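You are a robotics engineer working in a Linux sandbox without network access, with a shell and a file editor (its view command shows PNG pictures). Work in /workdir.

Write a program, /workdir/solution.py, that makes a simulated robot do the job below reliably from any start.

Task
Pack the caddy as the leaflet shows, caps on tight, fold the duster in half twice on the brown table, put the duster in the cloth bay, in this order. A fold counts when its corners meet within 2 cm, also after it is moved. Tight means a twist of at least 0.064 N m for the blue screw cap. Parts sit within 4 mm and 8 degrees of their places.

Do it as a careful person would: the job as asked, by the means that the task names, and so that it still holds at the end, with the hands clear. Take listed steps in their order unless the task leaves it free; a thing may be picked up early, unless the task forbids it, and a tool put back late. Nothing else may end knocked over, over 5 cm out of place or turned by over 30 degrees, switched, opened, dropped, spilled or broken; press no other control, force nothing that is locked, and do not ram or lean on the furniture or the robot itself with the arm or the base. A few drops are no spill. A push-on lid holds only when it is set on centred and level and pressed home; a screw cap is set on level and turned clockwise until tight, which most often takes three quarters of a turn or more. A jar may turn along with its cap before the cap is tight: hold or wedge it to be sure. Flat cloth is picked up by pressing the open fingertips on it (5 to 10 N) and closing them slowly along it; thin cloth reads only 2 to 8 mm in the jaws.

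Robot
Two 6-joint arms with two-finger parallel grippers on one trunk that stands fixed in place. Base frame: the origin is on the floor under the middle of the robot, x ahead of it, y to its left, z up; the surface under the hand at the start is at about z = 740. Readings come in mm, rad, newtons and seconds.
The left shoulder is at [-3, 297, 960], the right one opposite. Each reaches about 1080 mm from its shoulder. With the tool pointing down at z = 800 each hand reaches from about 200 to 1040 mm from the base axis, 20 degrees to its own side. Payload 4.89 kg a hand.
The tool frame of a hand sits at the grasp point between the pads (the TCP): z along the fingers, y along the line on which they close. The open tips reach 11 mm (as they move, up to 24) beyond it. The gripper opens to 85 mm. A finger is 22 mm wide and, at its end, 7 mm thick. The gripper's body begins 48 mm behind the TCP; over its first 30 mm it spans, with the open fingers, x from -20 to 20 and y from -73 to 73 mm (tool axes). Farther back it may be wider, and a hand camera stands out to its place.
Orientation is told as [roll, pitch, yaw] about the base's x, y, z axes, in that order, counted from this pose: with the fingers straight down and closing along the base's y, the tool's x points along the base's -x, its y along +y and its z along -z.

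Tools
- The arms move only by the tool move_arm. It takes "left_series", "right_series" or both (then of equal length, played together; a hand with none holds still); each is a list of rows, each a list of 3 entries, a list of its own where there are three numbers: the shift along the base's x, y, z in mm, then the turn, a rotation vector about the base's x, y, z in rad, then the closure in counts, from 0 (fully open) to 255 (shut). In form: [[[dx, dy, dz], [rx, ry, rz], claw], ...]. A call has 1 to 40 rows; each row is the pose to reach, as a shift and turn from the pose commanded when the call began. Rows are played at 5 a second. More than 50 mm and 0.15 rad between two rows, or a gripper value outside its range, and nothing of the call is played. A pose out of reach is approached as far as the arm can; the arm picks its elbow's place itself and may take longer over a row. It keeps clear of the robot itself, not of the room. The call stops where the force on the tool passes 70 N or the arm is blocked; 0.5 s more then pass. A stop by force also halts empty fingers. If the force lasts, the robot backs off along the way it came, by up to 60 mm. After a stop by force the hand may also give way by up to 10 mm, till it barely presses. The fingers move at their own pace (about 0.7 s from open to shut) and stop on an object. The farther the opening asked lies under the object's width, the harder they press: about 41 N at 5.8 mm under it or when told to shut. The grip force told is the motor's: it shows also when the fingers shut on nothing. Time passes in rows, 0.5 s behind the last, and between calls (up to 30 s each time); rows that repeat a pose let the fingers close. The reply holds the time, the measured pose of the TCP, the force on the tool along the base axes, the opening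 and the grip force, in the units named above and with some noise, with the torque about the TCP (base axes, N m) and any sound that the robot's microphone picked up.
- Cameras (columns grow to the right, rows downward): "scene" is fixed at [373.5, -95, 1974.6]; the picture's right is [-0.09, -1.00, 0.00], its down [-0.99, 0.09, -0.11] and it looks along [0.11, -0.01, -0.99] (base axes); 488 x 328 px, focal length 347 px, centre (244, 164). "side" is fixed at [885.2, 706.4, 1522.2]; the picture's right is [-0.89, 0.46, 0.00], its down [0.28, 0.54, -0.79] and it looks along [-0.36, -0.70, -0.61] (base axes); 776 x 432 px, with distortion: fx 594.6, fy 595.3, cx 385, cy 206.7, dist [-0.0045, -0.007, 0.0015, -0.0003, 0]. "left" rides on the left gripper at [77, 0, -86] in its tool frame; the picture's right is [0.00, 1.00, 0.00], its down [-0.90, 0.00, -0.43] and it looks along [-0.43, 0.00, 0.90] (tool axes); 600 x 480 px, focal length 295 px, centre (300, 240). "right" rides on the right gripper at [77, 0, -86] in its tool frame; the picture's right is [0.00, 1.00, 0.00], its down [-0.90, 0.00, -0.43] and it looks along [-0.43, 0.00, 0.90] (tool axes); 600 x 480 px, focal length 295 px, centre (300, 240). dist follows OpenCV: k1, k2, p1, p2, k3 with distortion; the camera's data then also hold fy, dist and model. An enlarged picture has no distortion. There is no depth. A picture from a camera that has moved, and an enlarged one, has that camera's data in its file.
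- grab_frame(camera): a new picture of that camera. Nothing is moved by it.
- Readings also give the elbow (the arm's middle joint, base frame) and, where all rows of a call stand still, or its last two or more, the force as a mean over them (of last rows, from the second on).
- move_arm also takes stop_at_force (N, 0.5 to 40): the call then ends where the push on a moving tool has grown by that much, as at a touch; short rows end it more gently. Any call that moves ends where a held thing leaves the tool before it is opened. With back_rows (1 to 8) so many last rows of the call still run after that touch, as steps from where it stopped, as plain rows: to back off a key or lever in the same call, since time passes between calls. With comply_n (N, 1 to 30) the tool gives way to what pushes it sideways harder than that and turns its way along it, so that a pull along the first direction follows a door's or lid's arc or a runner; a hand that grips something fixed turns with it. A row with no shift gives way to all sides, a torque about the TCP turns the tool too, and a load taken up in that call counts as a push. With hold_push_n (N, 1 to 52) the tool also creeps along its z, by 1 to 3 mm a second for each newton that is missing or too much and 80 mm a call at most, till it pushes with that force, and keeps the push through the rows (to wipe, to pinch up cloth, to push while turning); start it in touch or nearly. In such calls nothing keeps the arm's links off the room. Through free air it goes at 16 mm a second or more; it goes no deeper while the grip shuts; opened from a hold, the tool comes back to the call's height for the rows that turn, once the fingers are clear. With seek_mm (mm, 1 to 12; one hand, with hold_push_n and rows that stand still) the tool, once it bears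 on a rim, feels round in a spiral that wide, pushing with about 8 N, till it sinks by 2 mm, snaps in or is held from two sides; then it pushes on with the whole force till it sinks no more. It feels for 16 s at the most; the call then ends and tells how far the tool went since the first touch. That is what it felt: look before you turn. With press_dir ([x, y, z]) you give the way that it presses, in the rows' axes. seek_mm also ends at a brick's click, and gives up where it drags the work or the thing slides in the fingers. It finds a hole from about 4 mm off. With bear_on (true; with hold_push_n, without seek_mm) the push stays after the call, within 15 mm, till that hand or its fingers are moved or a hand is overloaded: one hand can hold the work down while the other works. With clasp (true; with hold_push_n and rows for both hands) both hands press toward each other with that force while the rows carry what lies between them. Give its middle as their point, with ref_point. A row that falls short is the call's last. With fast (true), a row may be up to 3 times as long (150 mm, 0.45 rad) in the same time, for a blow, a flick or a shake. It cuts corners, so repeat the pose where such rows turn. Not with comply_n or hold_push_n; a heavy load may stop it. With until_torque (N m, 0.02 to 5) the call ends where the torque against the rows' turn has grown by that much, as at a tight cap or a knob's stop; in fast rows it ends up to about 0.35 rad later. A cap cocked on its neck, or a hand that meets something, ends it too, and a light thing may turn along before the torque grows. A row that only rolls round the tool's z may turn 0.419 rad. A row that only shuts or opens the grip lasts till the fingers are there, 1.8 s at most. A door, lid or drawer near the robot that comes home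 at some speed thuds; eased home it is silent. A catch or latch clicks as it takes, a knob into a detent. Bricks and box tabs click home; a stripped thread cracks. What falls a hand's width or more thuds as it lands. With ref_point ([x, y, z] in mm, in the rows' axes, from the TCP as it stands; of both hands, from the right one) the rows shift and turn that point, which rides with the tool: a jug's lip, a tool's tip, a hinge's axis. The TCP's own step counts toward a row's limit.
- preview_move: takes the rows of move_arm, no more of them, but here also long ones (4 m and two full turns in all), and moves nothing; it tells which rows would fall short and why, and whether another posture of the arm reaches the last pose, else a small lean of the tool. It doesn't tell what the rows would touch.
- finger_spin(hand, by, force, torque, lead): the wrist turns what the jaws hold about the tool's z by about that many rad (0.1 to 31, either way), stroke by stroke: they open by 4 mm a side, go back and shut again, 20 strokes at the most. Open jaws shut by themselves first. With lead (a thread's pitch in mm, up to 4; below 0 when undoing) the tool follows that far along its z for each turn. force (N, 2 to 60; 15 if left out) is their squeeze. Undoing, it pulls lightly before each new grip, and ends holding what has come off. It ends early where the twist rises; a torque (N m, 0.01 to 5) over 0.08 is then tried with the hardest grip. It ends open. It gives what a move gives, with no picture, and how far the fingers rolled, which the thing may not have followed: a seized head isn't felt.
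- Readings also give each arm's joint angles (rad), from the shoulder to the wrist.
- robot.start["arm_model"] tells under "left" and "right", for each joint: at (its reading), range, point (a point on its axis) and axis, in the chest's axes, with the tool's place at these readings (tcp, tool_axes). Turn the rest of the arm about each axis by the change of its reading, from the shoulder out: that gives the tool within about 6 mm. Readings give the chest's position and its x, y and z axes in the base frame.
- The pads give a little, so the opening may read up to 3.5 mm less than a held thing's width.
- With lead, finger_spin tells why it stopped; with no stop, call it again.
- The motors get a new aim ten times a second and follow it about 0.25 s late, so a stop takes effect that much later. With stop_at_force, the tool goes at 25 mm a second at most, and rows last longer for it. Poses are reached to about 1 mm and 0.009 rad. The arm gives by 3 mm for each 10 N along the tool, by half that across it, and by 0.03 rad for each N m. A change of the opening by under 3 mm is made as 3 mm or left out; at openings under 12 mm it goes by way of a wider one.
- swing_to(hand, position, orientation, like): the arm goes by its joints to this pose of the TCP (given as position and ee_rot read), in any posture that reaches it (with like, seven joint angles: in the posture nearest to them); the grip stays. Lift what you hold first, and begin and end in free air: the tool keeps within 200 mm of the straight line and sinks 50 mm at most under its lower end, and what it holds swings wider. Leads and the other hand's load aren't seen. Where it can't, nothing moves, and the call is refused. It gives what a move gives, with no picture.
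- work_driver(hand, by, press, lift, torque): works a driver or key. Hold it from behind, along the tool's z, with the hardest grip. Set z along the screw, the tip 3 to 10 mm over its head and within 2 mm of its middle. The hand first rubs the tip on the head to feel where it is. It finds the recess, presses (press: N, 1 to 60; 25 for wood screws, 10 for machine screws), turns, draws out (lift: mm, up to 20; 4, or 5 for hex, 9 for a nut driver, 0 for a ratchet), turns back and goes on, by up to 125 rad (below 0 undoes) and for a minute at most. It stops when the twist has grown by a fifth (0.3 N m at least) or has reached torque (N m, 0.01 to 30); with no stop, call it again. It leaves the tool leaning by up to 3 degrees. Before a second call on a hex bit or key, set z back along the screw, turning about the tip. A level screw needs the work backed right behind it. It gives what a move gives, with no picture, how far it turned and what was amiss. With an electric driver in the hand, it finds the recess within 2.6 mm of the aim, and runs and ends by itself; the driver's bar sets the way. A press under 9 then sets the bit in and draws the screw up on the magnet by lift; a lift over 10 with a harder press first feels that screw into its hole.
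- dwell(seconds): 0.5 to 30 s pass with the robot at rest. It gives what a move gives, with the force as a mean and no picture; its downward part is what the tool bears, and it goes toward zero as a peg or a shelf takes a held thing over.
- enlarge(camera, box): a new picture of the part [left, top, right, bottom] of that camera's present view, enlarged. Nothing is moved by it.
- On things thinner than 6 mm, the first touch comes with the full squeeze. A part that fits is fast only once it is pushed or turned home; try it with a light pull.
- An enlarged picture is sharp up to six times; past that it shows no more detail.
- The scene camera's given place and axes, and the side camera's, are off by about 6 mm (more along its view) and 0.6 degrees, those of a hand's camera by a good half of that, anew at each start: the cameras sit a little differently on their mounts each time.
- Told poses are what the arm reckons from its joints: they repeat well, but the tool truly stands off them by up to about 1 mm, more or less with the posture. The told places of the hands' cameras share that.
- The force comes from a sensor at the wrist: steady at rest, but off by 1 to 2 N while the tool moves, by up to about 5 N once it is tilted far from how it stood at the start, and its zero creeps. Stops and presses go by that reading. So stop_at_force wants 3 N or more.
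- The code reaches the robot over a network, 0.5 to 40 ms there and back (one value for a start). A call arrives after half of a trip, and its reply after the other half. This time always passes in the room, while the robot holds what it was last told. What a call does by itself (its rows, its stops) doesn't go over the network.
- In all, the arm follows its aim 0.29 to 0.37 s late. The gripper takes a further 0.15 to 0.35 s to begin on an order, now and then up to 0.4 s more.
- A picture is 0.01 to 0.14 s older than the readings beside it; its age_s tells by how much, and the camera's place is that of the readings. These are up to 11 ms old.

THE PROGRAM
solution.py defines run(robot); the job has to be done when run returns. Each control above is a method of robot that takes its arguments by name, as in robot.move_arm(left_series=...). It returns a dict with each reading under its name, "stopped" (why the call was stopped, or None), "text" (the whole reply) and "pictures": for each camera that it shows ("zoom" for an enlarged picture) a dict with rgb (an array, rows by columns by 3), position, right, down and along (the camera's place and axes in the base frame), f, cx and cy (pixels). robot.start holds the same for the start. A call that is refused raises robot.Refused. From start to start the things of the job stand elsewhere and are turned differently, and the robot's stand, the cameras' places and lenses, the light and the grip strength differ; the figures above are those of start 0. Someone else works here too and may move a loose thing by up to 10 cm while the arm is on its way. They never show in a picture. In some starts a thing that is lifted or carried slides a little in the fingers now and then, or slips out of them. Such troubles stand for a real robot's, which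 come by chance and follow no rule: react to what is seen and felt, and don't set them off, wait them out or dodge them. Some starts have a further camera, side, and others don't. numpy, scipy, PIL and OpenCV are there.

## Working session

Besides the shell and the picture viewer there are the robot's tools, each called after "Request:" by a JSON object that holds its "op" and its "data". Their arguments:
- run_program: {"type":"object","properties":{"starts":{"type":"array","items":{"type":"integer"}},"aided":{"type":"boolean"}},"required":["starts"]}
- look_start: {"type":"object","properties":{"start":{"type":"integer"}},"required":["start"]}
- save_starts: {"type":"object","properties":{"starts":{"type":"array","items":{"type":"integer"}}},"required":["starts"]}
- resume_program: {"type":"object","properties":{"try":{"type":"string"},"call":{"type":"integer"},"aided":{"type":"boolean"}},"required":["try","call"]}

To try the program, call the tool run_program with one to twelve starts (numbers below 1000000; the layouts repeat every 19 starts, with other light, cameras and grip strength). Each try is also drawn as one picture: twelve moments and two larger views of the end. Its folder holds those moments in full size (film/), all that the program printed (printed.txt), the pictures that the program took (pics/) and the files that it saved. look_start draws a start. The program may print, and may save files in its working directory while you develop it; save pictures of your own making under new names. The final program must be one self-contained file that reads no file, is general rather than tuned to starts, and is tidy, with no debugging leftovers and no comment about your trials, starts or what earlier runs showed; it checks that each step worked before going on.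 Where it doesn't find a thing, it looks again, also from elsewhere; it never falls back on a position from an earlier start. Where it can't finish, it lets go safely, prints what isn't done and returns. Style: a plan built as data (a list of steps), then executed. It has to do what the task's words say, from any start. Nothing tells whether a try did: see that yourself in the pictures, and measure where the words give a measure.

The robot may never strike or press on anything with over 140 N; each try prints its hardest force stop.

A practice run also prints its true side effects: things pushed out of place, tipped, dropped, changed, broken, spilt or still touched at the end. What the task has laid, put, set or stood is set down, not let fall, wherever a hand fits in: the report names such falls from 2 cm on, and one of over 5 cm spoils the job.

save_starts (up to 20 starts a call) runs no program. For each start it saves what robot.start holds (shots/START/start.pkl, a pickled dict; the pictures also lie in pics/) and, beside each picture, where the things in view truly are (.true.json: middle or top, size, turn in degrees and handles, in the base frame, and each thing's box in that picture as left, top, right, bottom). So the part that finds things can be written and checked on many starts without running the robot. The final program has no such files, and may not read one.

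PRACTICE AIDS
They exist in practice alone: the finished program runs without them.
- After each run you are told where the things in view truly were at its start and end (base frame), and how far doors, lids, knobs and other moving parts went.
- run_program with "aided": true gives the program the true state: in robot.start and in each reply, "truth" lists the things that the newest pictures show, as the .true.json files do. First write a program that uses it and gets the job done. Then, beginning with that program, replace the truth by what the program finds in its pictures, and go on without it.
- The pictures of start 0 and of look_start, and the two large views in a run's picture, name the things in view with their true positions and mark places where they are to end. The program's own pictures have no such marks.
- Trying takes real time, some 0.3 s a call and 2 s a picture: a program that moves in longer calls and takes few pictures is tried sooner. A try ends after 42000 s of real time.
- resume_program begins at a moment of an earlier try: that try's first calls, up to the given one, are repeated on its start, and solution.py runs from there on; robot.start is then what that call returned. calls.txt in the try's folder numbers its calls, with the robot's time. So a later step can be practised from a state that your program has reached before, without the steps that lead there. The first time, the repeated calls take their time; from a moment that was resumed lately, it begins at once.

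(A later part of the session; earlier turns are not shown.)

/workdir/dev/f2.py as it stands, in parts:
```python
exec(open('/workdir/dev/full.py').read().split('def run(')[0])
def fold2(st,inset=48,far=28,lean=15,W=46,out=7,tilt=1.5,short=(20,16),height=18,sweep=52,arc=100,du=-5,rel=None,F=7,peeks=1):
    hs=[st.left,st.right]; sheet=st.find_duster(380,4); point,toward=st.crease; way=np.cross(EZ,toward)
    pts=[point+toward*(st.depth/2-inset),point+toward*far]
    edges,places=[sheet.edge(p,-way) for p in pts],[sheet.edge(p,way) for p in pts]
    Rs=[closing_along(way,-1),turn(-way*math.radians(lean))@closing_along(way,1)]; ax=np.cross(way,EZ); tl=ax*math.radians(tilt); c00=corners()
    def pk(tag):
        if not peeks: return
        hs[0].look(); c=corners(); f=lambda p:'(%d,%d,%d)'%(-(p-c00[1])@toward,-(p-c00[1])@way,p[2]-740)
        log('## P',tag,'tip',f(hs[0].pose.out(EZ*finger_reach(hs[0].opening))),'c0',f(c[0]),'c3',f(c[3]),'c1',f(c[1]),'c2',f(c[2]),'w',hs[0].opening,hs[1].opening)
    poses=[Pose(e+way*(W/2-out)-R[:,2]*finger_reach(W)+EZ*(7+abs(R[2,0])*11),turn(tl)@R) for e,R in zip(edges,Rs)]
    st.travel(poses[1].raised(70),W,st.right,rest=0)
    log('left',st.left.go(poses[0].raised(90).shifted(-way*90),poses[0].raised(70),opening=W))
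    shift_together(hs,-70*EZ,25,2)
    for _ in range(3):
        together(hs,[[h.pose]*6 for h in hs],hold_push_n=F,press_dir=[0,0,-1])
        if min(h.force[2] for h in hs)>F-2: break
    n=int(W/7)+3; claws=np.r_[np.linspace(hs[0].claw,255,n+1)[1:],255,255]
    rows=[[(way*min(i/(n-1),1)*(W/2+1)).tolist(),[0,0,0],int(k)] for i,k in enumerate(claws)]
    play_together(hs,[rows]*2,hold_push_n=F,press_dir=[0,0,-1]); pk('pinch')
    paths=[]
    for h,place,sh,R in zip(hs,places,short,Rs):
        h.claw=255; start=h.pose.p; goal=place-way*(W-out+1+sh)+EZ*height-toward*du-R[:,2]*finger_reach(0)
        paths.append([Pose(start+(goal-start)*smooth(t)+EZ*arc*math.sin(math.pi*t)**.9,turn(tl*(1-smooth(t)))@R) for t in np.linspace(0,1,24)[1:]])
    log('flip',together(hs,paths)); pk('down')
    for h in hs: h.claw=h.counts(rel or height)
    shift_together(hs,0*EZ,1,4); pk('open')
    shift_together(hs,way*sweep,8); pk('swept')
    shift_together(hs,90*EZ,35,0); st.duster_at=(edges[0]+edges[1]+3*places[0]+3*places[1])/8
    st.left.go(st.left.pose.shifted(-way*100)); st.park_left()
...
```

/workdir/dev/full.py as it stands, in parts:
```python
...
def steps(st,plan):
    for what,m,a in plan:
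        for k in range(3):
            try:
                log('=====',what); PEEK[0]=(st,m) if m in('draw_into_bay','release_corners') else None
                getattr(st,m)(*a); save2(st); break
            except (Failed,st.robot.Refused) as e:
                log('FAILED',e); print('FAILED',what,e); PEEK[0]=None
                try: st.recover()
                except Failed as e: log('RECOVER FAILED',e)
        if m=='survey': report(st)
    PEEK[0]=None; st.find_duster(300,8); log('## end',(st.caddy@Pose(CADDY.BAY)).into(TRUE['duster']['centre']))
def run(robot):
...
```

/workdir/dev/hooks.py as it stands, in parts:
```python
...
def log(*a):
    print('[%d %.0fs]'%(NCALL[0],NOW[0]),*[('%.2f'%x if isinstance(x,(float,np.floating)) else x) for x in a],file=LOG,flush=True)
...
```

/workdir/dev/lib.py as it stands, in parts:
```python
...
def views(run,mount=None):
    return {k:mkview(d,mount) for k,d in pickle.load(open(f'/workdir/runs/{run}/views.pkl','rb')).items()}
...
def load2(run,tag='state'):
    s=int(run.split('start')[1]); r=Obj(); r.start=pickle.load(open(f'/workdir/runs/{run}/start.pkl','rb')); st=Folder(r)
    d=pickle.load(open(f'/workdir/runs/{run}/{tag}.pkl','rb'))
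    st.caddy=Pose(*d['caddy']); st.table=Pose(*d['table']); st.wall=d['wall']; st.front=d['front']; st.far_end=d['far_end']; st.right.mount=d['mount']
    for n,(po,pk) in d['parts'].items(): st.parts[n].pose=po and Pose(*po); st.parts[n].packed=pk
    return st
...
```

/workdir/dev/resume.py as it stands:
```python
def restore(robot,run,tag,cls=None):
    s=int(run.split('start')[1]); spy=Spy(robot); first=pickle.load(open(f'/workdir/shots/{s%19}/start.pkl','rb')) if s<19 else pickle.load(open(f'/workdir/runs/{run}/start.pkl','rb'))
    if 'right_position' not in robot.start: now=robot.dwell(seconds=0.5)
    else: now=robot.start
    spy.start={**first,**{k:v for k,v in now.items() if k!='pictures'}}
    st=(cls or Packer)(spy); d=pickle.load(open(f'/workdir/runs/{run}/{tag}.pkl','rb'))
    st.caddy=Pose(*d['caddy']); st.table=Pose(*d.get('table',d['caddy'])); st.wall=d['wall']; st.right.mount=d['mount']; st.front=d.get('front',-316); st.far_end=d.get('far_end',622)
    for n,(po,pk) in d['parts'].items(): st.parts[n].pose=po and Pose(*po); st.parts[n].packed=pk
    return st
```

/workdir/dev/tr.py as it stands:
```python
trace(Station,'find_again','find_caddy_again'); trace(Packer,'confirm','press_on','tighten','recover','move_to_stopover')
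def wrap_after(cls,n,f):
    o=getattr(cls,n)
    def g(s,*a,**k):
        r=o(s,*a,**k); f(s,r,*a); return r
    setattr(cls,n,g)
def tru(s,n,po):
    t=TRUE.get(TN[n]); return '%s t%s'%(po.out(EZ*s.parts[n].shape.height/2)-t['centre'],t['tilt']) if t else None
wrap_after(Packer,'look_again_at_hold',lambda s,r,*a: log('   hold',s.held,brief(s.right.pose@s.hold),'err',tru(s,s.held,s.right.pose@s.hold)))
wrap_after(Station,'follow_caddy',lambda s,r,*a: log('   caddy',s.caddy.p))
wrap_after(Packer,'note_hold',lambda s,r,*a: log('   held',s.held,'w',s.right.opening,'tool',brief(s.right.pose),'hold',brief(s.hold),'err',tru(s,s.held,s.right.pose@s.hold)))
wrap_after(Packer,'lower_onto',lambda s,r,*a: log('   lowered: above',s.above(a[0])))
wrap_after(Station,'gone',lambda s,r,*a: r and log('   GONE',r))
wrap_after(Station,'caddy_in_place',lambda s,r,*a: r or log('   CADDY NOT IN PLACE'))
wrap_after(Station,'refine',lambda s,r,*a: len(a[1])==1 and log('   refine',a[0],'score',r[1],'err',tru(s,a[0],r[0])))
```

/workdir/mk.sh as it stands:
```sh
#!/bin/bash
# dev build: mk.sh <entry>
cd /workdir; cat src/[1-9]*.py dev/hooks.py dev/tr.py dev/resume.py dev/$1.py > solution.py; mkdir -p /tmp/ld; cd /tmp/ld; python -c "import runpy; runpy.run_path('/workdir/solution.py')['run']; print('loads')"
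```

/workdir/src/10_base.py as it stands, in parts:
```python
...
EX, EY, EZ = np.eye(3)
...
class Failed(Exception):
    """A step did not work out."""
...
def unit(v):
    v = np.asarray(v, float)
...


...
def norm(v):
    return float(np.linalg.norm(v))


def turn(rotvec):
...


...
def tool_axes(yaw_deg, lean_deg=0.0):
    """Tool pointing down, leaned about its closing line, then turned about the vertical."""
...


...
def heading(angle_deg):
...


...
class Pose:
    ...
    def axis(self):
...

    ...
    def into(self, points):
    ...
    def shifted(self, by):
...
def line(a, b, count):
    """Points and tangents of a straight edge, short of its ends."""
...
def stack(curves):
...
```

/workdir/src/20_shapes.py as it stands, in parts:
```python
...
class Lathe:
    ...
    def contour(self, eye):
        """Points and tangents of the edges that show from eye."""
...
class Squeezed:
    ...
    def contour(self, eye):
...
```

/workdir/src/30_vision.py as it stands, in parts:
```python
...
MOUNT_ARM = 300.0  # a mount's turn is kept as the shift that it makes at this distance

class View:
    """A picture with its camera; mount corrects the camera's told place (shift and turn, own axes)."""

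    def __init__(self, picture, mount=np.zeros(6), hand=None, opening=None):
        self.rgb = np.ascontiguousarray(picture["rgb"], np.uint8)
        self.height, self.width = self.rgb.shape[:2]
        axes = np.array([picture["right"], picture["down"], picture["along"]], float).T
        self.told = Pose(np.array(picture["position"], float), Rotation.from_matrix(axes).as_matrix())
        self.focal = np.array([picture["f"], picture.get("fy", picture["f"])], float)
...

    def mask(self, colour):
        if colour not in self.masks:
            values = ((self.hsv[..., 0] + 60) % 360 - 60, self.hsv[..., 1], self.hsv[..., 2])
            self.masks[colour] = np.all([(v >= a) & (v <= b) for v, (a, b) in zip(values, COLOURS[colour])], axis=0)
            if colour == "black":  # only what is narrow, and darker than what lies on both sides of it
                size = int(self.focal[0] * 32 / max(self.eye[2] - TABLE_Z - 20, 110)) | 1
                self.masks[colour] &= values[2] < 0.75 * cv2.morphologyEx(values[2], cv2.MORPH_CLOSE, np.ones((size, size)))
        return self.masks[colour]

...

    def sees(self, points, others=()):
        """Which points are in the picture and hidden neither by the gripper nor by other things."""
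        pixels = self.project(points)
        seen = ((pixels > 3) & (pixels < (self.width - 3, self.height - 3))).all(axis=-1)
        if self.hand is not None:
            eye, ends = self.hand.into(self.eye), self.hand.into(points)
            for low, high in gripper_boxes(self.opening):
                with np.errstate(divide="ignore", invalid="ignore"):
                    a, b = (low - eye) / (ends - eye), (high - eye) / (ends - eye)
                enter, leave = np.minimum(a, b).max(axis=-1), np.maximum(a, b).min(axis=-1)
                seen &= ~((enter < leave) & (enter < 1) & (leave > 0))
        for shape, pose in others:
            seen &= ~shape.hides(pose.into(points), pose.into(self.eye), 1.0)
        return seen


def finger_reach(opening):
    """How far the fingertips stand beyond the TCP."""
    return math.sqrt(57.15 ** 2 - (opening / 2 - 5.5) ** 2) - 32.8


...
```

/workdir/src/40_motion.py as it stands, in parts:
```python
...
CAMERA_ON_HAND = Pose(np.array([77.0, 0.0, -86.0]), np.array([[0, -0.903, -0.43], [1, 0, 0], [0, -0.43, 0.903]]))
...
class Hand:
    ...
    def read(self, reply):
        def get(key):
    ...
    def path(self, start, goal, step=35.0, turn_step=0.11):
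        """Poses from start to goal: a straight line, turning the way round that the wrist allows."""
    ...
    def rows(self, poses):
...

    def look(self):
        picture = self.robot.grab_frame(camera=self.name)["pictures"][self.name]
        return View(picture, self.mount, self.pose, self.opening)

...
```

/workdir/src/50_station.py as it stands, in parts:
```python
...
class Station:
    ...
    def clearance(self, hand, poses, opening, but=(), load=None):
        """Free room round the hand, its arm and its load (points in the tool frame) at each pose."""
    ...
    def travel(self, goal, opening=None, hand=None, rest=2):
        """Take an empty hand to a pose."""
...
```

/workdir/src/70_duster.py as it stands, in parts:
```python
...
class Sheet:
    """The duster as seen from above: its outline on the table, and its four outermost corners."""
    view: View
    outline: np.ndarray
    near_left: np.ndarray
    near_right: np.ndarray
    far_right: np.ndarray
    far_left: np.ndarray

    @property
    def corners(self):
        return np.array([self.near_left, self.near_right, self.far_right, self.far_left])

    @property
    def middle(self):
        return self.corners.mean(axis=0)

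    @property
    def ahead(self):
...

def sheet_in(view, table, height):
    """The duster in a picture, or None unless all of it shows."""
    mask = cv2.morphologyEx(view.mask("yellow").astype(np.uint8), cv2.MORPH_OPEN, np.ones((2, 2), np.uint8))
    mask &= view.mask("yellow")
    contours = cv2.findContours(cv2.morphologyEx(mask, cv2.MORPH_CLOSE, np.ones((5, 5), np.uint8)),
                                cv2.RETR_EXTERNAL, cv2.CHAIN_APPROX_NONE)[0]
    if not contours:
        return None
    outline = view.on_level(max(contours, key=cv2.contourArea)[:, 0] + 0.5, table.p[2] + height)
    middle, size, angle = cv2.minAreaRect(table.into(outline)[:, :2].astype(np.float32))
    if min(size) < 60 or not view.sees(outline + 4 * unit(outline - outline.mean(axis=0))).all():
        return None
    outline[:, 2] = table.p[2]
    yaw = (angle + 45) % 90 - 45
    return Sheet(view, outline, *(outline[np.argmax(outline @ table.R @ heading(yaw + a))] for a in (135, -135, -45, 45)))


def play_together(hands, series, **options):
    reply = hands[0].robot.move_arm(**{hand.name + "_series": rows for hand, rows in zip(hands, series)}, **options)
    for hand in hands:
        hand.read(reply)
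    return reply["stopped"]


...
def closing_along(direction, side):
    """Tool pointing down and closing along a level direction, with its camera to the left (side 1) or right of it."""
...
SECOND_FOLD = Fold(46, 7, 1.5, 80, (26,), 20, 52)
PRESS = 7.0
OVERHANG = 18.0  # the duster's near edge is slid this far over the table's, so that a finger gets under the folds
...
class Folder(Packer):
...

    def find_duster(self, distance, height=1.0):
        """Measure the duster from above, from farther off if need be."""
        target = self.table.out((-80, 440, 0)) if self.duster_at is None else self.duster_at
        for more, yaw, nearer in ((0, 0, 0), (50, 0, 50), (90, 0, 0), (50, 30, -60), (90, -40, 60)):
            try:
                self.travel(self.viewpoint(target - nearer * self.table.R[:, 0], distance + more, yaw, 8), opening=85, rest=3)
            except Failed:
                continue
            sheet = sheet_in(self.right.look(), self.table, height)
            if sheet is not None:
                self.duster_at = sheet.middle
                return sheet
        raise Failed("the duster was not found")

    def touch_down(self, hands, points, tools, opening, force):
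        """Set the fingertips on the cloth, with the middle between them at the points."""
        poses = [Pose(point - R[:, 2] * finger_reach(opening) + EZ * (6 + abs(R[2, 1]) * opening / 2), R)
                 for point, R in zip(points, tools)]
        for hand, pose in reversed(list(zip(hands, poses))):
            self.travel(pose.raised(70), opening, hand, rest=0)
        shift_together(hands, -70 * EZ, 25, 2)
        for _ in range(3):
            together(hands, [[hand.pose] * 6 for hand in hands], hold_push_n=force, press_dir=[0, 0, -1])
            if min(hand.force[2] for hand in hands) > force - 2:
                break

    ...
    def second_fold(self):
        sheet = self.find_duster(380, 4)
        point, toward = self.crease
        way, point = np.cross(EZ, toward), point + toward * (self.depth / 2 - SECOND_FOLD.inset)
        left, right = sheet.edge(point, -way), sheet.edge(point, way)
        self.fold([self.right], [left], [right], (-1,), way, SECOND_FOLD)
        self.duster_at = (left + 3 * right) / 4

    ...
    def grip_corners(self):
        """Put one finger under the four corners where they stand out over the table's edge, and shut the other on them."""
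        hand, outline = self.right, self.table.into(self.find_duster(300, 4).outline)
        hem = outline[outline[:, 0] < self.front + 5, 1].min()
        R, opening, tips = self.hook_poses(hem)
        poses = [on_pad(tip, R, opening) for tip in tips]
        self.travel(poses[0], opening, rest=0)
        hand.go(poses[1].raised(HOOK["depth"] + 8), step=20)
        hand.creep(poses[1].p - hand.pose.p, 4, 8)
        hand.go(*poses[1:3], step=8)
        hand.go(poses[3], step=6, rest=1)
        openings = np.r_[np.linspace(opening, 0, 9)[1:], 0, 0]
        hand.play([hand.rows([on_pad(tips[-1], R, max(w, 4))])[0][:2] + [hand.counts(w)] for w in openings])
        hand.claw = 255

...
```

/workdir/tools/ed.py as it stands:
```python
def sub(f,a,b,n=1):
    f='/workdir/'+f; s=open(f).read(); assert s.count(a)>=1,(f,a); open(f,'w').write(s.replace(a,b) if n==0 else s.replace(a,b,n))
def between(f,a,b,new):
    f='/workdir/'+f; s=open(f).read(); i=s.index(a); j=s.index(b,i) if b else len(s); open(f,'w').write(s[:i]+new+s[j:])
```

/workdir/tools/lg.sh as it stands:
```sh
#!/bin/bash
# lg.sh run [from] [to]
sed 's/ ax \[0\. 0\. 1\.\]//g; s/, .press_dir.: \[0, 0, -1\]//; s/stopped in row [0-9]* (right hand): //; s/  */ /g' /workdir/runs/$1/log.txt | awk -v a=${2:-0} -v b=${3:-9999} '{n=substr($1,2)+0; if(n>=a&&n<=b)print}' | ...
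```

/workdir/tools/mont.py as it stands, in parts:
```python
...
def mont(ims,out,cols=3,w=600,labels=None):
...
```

View /workdir/view/b.png

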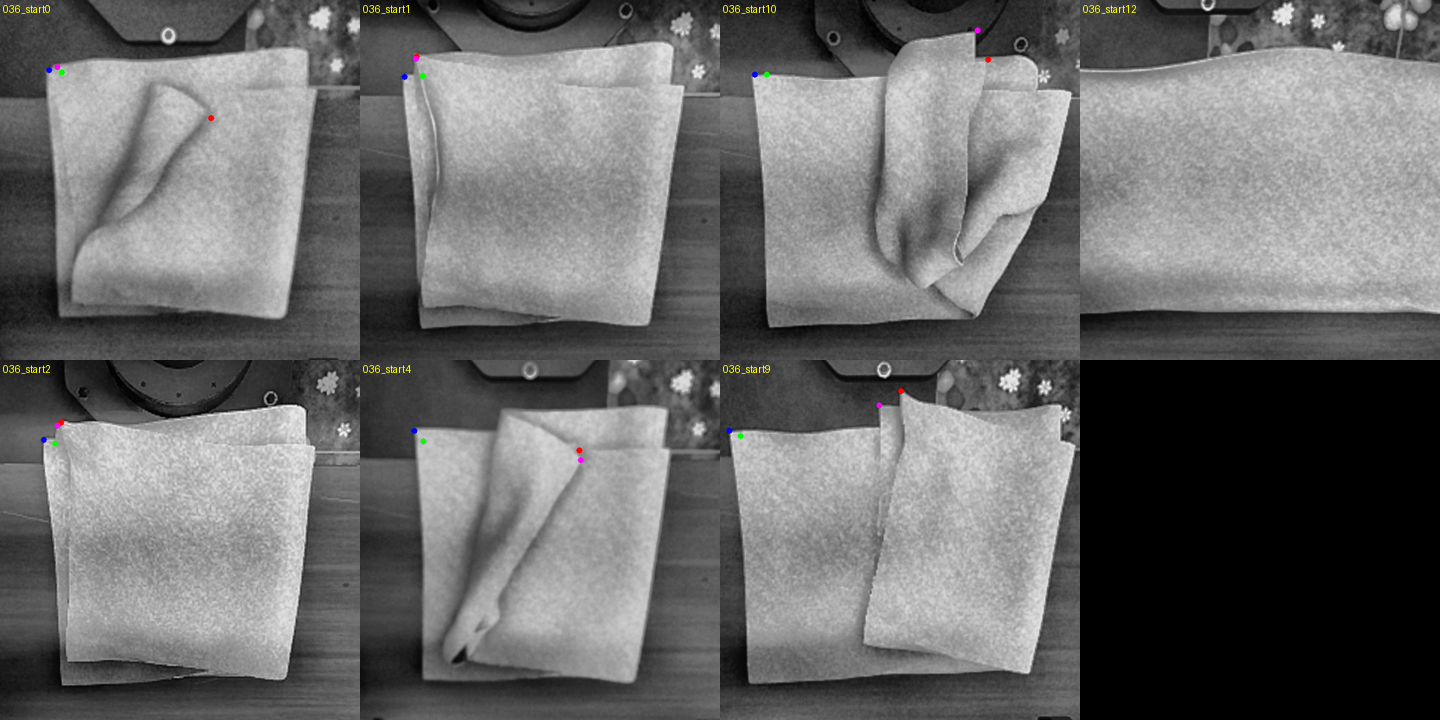

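```bash
cd /workdir && for s in 0 1 12 2; do echo == $s; awk '/## P pinch/{f=1} f' runs/036_start$s/log.txt | head -9 | grep -v "## P" | cut -c1-260; done; tools/lg.sh 036_start3 | head -12 | cut -c1-200; python - <<'E'
exec(open('/workdir/dev/lib.py').read())
run='036_start3'; vs=views(run); st=load2(run); ims=[];ks=[]
for k in sorted(vs)[-5:]:
    v=vs[k]; im=v.rgb.copy(); m=v.mask('yellow'); im[m]=(im[m]*.5+(128,0,128)).astype(np.uint8); ims.append(im); ks.append(str(k))
mont(ims,'/workdir/view/b.png',3,450,ks)
E
```

```text
== 0
[53 174s]     move_arm {} ->  ['left hand out of reach, approached as far as the arm can: row 19 (row 19: the arm would meet the other arm; short by 9.0 mm and 0.0 rad)'] [506.8 -18.7 830.8] F [-1.8  1.3  0.6] Tz -0.02 w 2.40
[53 174s] flip None
[57 177s]     move_arm {} ->  ['left hand out of reach, approached as far as the arm can: row 5 (row 5: the arm would meet the other arm; short by 3.0 mm and 0.0 rad)'] [507.6 -45.3 831.1] F [ 1.2 -0.3 -0.9] Tz 0.00 w 18.40
[64 196s] ## seen 3d 104 c1 [-327, 289, -2] rel [[-1, -7, 2], [-3, -2, 2], [26, 93, 8]] top 766 open 0.28 w 85.20
[64 196s] hook 280.74 [ 0.13  0.76 -0.64] [0.11 0.63 0.77] 54.83 [-328.    301.81  -16.  ]
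== 1
[49 173s]     move_arm {} ->  ['left hand out of reach, approached as far as the arm can: row 20 (row 20: the arm would meet the other arm; short by 9.0 mm and 0.0 rad)'] [462.  -26.4 820. ] F [-4.3  0.9  1.2] Tz -0.07 w 2.20
[49 173s] flip None
[53 178s]     move_arm {} ->  ['left hand out of reach, approached as far as the arm can: row 5 (row 5: the arm would meet the other arm; short by 4.0 mm and 0.0 rad)'] [464.  -52.6 819.7] F [ 0.7 -0.1  0.7] Tz -0.03 w 17.80
[60 197s] ## seen 3d 22 c1 [-325, 290, -1] rel [[1, -10, 2], [-10, -4, -4], [-7, 1, 17]] top 761 open 0.29 w 84.70
[60 197s] hook 278.33 [ 0.02  0.77 -0.63] [0.24 0.61 0.75] 55.67 [-331.   299.4  -16. ]
== 12
[52 171s]     move_arm {} ->  ['left hand out of reach, approached as far as the arm can: row 4 (row 4: the arm would meet the other arm; short by 8.0 mm and 0.0 rad)'] [564.   24.8 821.3] F [-0.1  1.  -0.3] Tz 0.04 w 2.60
[52 171s] flip None
[56 176s]     move_arm {} ->  ['left hand out of reach, approached as far as the arm can: row 7 (row 7: the arm would meet the other arm; short by 3.0 mm and 0.0 rad)'] [564.7 -15.9 821.6] F [0.8 0.2 0.5] Tz 0.02 w 14.40
[63 194s] ## seen 3d 324 c1 [-328, 280, 0] rel [[-3, -4, 9], [1, 314, 14], [5, 320, 1]] top 754 open 0.53 w 85.10
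[63 194s] hook 273.52 [ 0.26  0.72 -0.64] [0.22 0.6  0.77] 54.83 [-327.    294.59  -16.  ]
== 2
[52 178s] flip None
[56 183s]     move_arm {} ->  ['left hand out of reach, approached as far as the arm can: row 7 (row 7: the arm would meet the other arm; short by 5.0 mm and 0.0 rad)'] [407.  -75.6 778.7] F [-0.2  0.7  0.7] Tz 0.03 w 18.50
[63 203s] ## seen 3d 16 c1 [-325, 280, -4] rel [[-2, -6, 2], [-11, 1, -6], [-11, 6, 6]] top 763 open 0.28 w 85.00
[63 203s] hook 273.24 [-0.    0.57 -0.82] [-0.    0.82  0.57] 73.22 [-328.    286.44  -16.  ]
[66 209s]     move_arm {'stop_at_force': 8} ->   [279.7 -84.4 757.5] F [1.2 0.  2. ] Tz 0.14 w 73.10
[0 0s] layout 0 {'inset': 42}
[17 54s] move_arm {'stop_at_force': 3.5} -> TOUCH lies on the row's line, as far along as the tool got [ 724.6 -456. 787.6] F [-0.2 0. 0.4] Tz 0.02 w 0.00
[20 62s] CRASH Traceback (most recent call last):
 File "solution.py", line 1910, in run
 quick(st); st.draw_to_edge(); st.first_fold(); save2(st); fold2(st,**V); st.grip_corners(); PEEK[0]=None
 ~~~~~~~~~~~~~~~^^
 File "solution.py", line 1634, in draw_to_edge
 sheet, hands, toward = self.find_duster(450), [self.left, self.right], -self.table.R[:, 0]
 ~~~~~~~~~~~~~~~~^^^^^
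 File "solution.py", line 1857, in g
 r=o(s,*a,**k); f(s,r,*a); return r
 File "solution.py", line 1618, in find_duster
```

View /workdir/view/b.png

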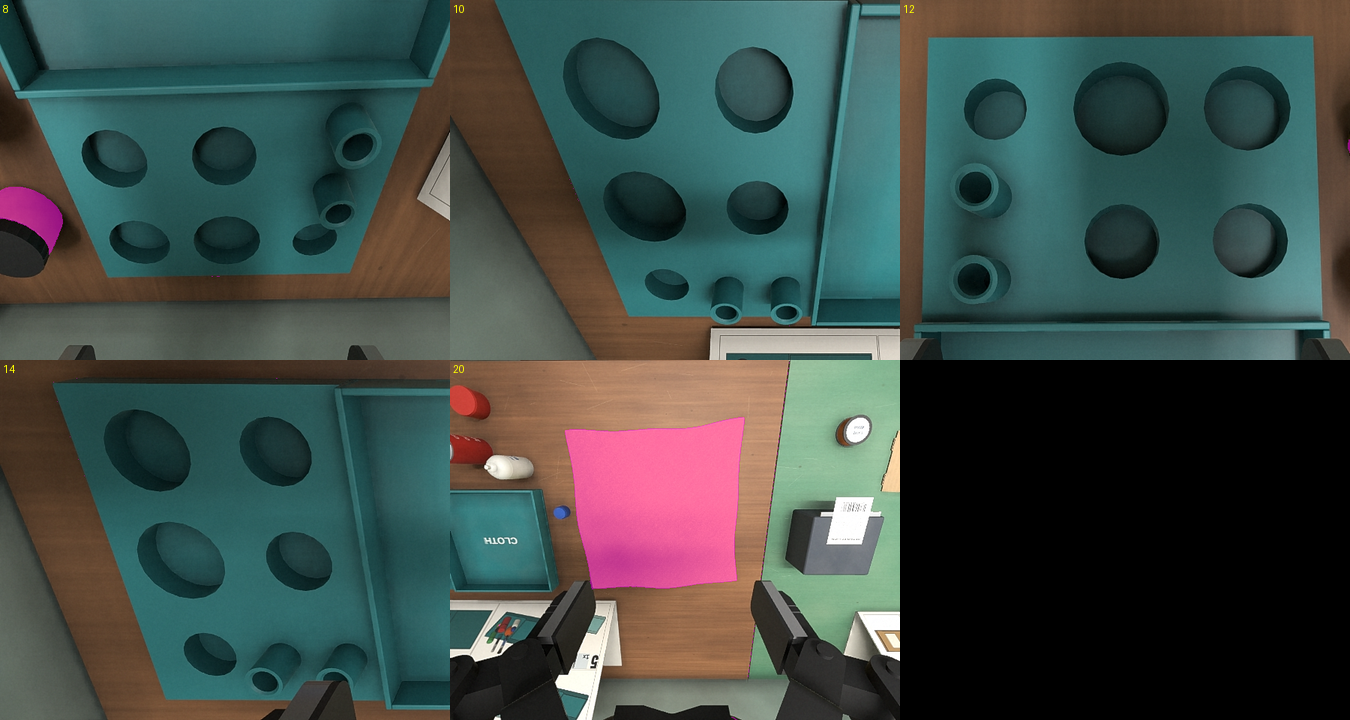

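```bash
cd /workdir && python - <<'E'
import sys; sys.path.insert(0,'tools')
from ed import *
between('src/70_duster.py','    def find_duster(','    def touch_down(','''    def overlook(self, points):
        """Poses of the right hand, the nearest first, from which its camera sees all these points."""
        middle, poses = points.mean(axis=0), []
        for height, back, yaw, lean in itertools.product(range(200, 480, 30), range(-120, 121, 30), (0, 35, -35), (8, 20, -5)):
            R = self.table.R @ tool_axes(yaw, lean)
            pose = Pose(middle + EZ * height + back * unit(R[:, 0] * (1, 1, 0)), R)
            view = self.right.view_from(pose)
            if view.sees(points).all():
                poses.append((height + 0.8 * norm((view.eye - middle)[:2]) + abs(yaw), pose))
        poses = [pose for _, pose in sorted(poses, key=lambda option: option[0])]
        return [pose for pose, room in zip(poses, self.clearance(self.right, poses, 85.0)) if room > 15] if poses else []

    def find_duster(self, depth, width, height=1.0):
        """Measure the duster from above, expecting it to be so deep and wide. Looks again from elsewhere if need be."""
        for margin in (35, 50, 70, 20, 5):
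            frame = Pose(self.duster_at, self.table.R)
            u, v = depth / 2 + margin, width / 2 + margin
            ring = [(-u, -v, 0), (u, -v, 0), (u, v, 0), (-u, v, 0)]
            poses = self.overlook(frame.out(stack([line(a, b, 12) for a, b in zip(ring, ring[1:] + ring[:1])])[0]))
            if not poses:
                continue
            self.travel(poses[0], opening=85, rest=3)
            view = self.right.look()
            outline = yellow_outline(view, self.table_z, height)
            if outline is not None:
                self.duster_at = (outline.min(axis=0) + outline.max(axis=0)) / 2
                if view.sees(outline + 4 * unit(outline - self.duster_at) + EZ * height).all():
                    return Sheet.of(view, outline, self.table)
        raise Failed("the duster was not found")

''')
between('src/70_duster.py','def sheet_in(','def play_together(','''def yellow_outline(view, table_z, height):
    """The outline on the table of the largest yellow thing in a picture, taken to be so high, or None."""
    mask = cv2.morphologyEx(view.mask("yellow").astype(np.uint8), cv2.MORPH_OPEN, np.ones((3, 3), np.uint8))
    contours = cv2.findContours(cv2.morphologyEx(mask, cv2.MORPH_CLOSE, np.ones((5, 5), np.uint8)),
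                                cv2.RETR_EXTERNAL, cv2.CHAIN_APPROX_NONE)[0]
    outlines = [view.on_level(contour[:, 0] + 0.5, table_z + height) - EZ * height for contour in contours]
    return max((outline for outline in outlines if area_of(outline) > 70 ** 2), key=area_of, default=None)


def area_of(outline):
    return cv2.contourArea(outline[:, :2].astype(np.float32))


''')
sub('src/70_duster.py','''    @property
    def corners(self):''','''    @classmethod
    def of(cls, view, outline, table):
        yaw = (cv2.minAreaRect(table.into(outline)[:, :2].astype(np.float32))[2] + 45) % 90 - 45
        return cls(view, outline, *(outline[np.argmax(outline @ table.R @ heading(yaw + a))] for a in (135, -135, -45, 45)))

    @property
    def corners(self):''')
sub('src/70_duster.py','''        sheet, hands, toward = self.find_duster(450), [self.left, self.right], -self.table.R[:, 0]
''','''        self.duster_at = self.table.out((-70, 435, 0))
        sheet, hands, toward = self.find_duster(SIDE + 30, SIDE + 30), [self.left, self.right], -self.table.R[:, 0]
''')
sub('src/70_duster.py','self.find_duster(450)','self.find_duster(SIDE, SIDE)')
sub('src/70_duster.py','self.find_duster(380, 4)','self.find_duster(SIDE / 2, SIDE, 4)')
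sub('src/70_duster.py','self.find_duster(300, 4)','self.find_duster(SIDE / 2, SIDE / 2, 4)')
sub('src/70_duster.py','PRESS = 7.0','SIDE = 323.0  # of the duster\nPRESS = 7.0')
sub('dev/f2.py','find_duster(380,4)','find_duster(SIDE/2,SIDE,4)')
sub('dev/full.py','st.find_duster(300,8)','st.find_duster(SIDE/2,SIDE/2,8)')
# camera geometry apart from the picture
between('src/30_vision.py','class View:','    def mask(','''class Camera:
    """A camera's place and lens; mount corrects its told place (shift and turn, own axes)."""

    def __init__(self, picture, told, mount, hand, opening):
        self.height, self.width = picture["rgb"].shape[:2]
        self.focal = np.array([picture["f"], picture.get("fy", picture["f"])], float)
        self.centre = np.array([picture["cx"], picture["cy"]], float)
        self.told, self.hand, self.opening = told, hand, opening
        self.remount(mount)

    def remount(self, mount):
        self.camera = self.told @ Pose(mount[:3], turn(mount[3:] / MOUNT_ARM))
        self.eye = self.camera.p

    def project(self, points):
        local = self.camera.into(points)
        return self.centre + self.focal * local[..., :2] / np.maximum(local[..., 2:], 1.0)

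    def on_level(self, pixels, z):
        """Where the rays of pixels meet the level z."""
        flat = (np.asarray(pixels, float) - self.centre) / self.focal
        rays = np.concatenate([flat, np.ones(flat.shape[:-1] + (1,))], axis=-1) @ self.camera.R.T
        return self.eye + rays * (z - self.eye[2]) / np.minimum(rays[..., 2:], -1e-3)

@@SEES@@

class View(Camera):
    """A picture with its camera."""

    def __init__(self, picture, mount=np.zeros(6), hand=None, opening=None):
        axes = Rotation.from_matrix(np.array([picture["right"], picture["down"], picture["along"]], float).T).as_matrix()
        super().__init__(picture, Pose(np.array(picture["position"], float), axes), mount, hand, opening)
        self.rgb = np.ascontiguousarray(picture["rgb"], np.uint8)
        self.tones = cv2.GaussianBlur(np.sqrt(self.rgb.astype(np.float32) + 10), (0, 0), 1.0)
        self.hsv = cv2.cvtColor(cv2.GaussianBlur(self.rgb.astype(np.float32) / 255, (0, 0), 0.8), cv2.COLOR_RGB2HSV)
        self.masks = {}

''')
s=open('src/30_vision.py').read()
i=s.index('    def sees('); j=s.index('\ndef finger_reach'); sees=s[i:j]
s=s[:i].rstrip()+'\n\n'+s[j:]
s=s.replace('@@SEES@@\n',sees)
open('src/30_vision.py','w').write(s)
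sub('src/40_motion.py','''    def look(self):''','''    def view_from(self, pose):
        """The camera as it would be with the open hand at a pose."""
        return Camera(self.robot.start["pictures"][self.name], pose @ CAMERA_ON_HAND, self.mount, pose, 85.0)

    def look(self):''')
sub('dev/f2.py',"far=28,lean=15,","far=28,lean=(8,25),")
sub('dev/f2.py',"Rs=[closing_along(way,-1),turn(-way*math.radians(lean))@closing_along(way,1)]","Rs=[turn(-way*s*math.radians(l))@closing_along(way,s) for s,l in zip((-1,1),lean)]")
sub('dev/f2.py',"short=(20,16)","short=(18,12)")
sub('dev/f2.py',"du=-5","du=2")
sub('dev/f2.py',"    log('flip',","""    for d in(10,25,40):
        log('## P preview',d,st.robot.preview_move(left_series=hs[0].rows([x.shifted(-toward*d) for x in paths[0]]),right_series=hs[1].rows(paths[1]))['text'][:60])
    log('flip',""")
E
sed -n 18,82p src/30_vision.py | head -0
cat > dev/variant <<'E'
{0:dict(),1:dict(lean=(5,30)),2:dict(),3:dict(inset=42),
 4:dict(W=54,sweep=60),10:dict(lean=(0,30)),9:dict(lean=(12,20)),12:dict(lean=(15,15))}
E
./mk.sh f2; python - <<'E'
exec(open('/workdir/dev/lib.py').read())
ims=[]
for run in ['036_start3','036_start2','036_start12','036_start4']:
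    st=load2(run)
    for d,w,at in ((353,353,(-70,435,0)),(323,323,(-170,440,0)),(161,323,(-250,440,0)),(161,161,(-250,360,0)),(161,161,(0,77,0))):
        out=[]
        for margin in (35,50,70):
            u, v = d / 2 + margin, w / 2 + margin
            ring = [(-u, -v, 0), (u, -v, 0), (u, v, 0), (-u, v, 0)]; t=time.time()
            P=st.overlook(Pose(st.table.out(at),st.table.R).out(stack([line(a, b, 12) for a, b in zip(ring, ring[1:] + ring[:1])])[0]))
            out.append((len(P),P and (st.table.into(P[0].p)-at).round().tolist(),P and P[0].axis.round(1).tolist()))
        print(run,d,w,*out,'%.1fs'%(time.time()-t))
E
```

```text
loads
036_start3 353 353 (22, [-90.0, -0.0, 380.0], [0.1, 0.0, -1.0]) (8, [-90.0, -0.0, 410.0], [0.1, 0.0, -1.0]) (4, [-90.0, -0.0, 440.0], [0.1, 0.0, -1.0]) 0.1s
036_start3 323 323 (79, [49.0, -34.0, 350.0], [-0.3, 0.2, -0.9]) (42, [49.0, -34.0, 380.0], [-0.3, 0.2, -0.9]) (15, [49.0, -34.0, 410.0], [-0.3, 0.2, -0.9]) 0.1s
036_start3 161 323 (269, [60.0, -0.0, 200.0], [-0.1, -0.0, -1.0]) (200, [60.0, -0.0, 260.0], [-0.1, -0.0, -1.0]) (123, [60.0, -0.0, 290.0], [-0.1, -0.0, -1.0]) 0.2s
036_start3 161 161 (534, [60.0, -0.0, 200.0], [-0.1, -0.0, -1.0]) (449, [49.0, -34.0, 200.0], [-0.3, 0.2, -0.9]) (323, [30.0, -0.0, 260.0], [-0.1, -0.0, -1.0]) 0.2s
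036_start3 161 161 (417, [60.0, 0.0, 200.0], [-0.1, -0.0, -1.0]) (343, [49.0, -34.0, 200.0], [-0.3, 0.2, -0.9]) (234, [30.0, 0.0, 260.0], [-0.1, -0.0, -1.0]) 0.2s
036_start2 353 353 (51, [49.0, -34.0, 380.0], [-0.3, 0.2, -0.9]) (24, [49.0, -34.0, 410.0], [-0.3, 0.2, -0.9]) (8, [49.0, -34.0, 440.0], [-0.3, 0.2, -0.9]) 0.2s
036_start2 323 323 (102, [49.0, 34.0, 350.0], [-0.3, -0.2, -0.9]) (56, [49.0, 34.0, 380.0], [-0.3, -0.2, -0.9]) (20, [49.0, 34.0, 410.0], [-0.3, -0.2, -0.9]) 0.1s
036_start2 161 323 (292, [60.0, -0.0, 200.0], [-0.1, -0.0, -1.0]) (221, [60.0, -0.0, 230.0], [-0.1, -0.0, -1.0]) (143, [60.0, -0.0, 290.0], [-0.1, -0.0, -1.0]) 0.2s
036_start2 161 161 (550, [60.0, -0.0, 200.0], [-0.1, -0.0, -1.0]) (463, [60.0, -0.0, 230.0], [-0.1, -0.0, -1.0]) (337, [49.0, 34.0, 230.0], [-0.3, -0.2, -0.9]) 0.2s
036_start2 161 161 (543, [60.0, -0.0, 200.0], [-0.1, -0.0, -1.0]) (457, [60.0, -0.0, 230.0], [-0.1, -0.0, -1.0]) (332, [49.0, 34.0, 230.0], [-0.3, -0.2, -0.9]) 0.2s
036_start12 353 353 (41, [49.0, -34.0, 350.0], [-0.3, 0.2, -0.9]) (16, [-49.0, 34.0, 410.0], [-0.1, 0.1, -1.0]) (6, [-90.0, -0.0, 440.0], [0.1, 0.0, -1.0]) 0.1s
036_start12 323 323 (95, [49.0, -34.0, 320.0], [-0.3, 0.2, -0.9]) (59, [49.0, -34.0, 350.0], [-0.3, 0.2, -0.9]) (20, [49.0, -34.0, 410.0], [-0.3, 0.2, -0.9]) 0.2s
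036_start12 161 323 (289, [60.0, -0.0, 200.0], [-0.1, -0.0, -1.0]) (227, [60.0, -0.0, 230.0], [-0.1, -0.0, -1.0]) (143, [60.0, -0.0, 290.0], [-0.1, -0.0, -1.0]) 0.2s
036_start12 161 161 (549, [60.0, 0.0, 200.0], [-0.1, -0.0, -1.0]) (459, [60.0, -0.0, 230.0], [-0.1, -0.0, -1.0]) (344, [49.0, 34.0, 230.0], [-0.3, -0.2, -0.9]) 0.2s
036_start12 161 161 (430, [60.0, -0.0, 200.0], [-0.1, -0.0, -1.0]) (349, [60.0, -0.0, 230.0], [-0.1, -0.0, -1.0]) (247, [49.0, 34.0, 230.0], [-0.3, -0.2, -0.9]) 0.2s
036_start4 353 353 (9, [-60.0, 0.0, 410.0], [0.1, 0.0, -1.0]) (2, [-90.0, 0.0, 470.0], [0.1, 0.0, -1.0]) (1, [-90.0, 0.0, 470.0], [0.1, 0.0, -1.0]) 0.2s
036_start4 323 323 (47, [49.0, -34.0, 380.0], [-0.3, 0.2, -0.9]) (26, [49.0, -34.0, 410.0], [-0.3, 0.2, -0.9]) (7, [-49.0, 34.0, 440.0], [-0.1, 0.1, -1.0]) 0.1s
036_start4 161 323 (216, [60.0, 0.0, 200.0], [-0.1, -0.0, -1.0]) (156, [60.0, 0.0, 230.0], [-0.1, -0.0, -1.0]) (93, [60.0, 0.0, 290.0], [-0.1, -0.0, -1.0]) 0.2s
036_start4 161 161 (498, [60.0, 0.0, 200.0], [-0.1, -0.0, -1.0]) (403, [60.0, 0.0, 230.0], [-0.1, -0.0, -1.0]) (277, [60.0, 0.0, 290.0], [-0.1, -0.0, -1.0]) 0.2s
036_start4 161 161 (379, [60.0, 0.0, 200.0], [-0.1, -0.0, -1.0]) (298, [60.0, 0.0, 230.0], [-0.1, -0.0, -1.0]) (190, [60.0, 0.0, 290.0], [-0.1, -0.0, -1.0]) 0.2s
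```

```bash
cd /workdir && sed -i 's/range(200, 480, 30)/range(260, 480, 30)/' src/70_duster.py && ./mk.sh f2
```

```text
loads
```

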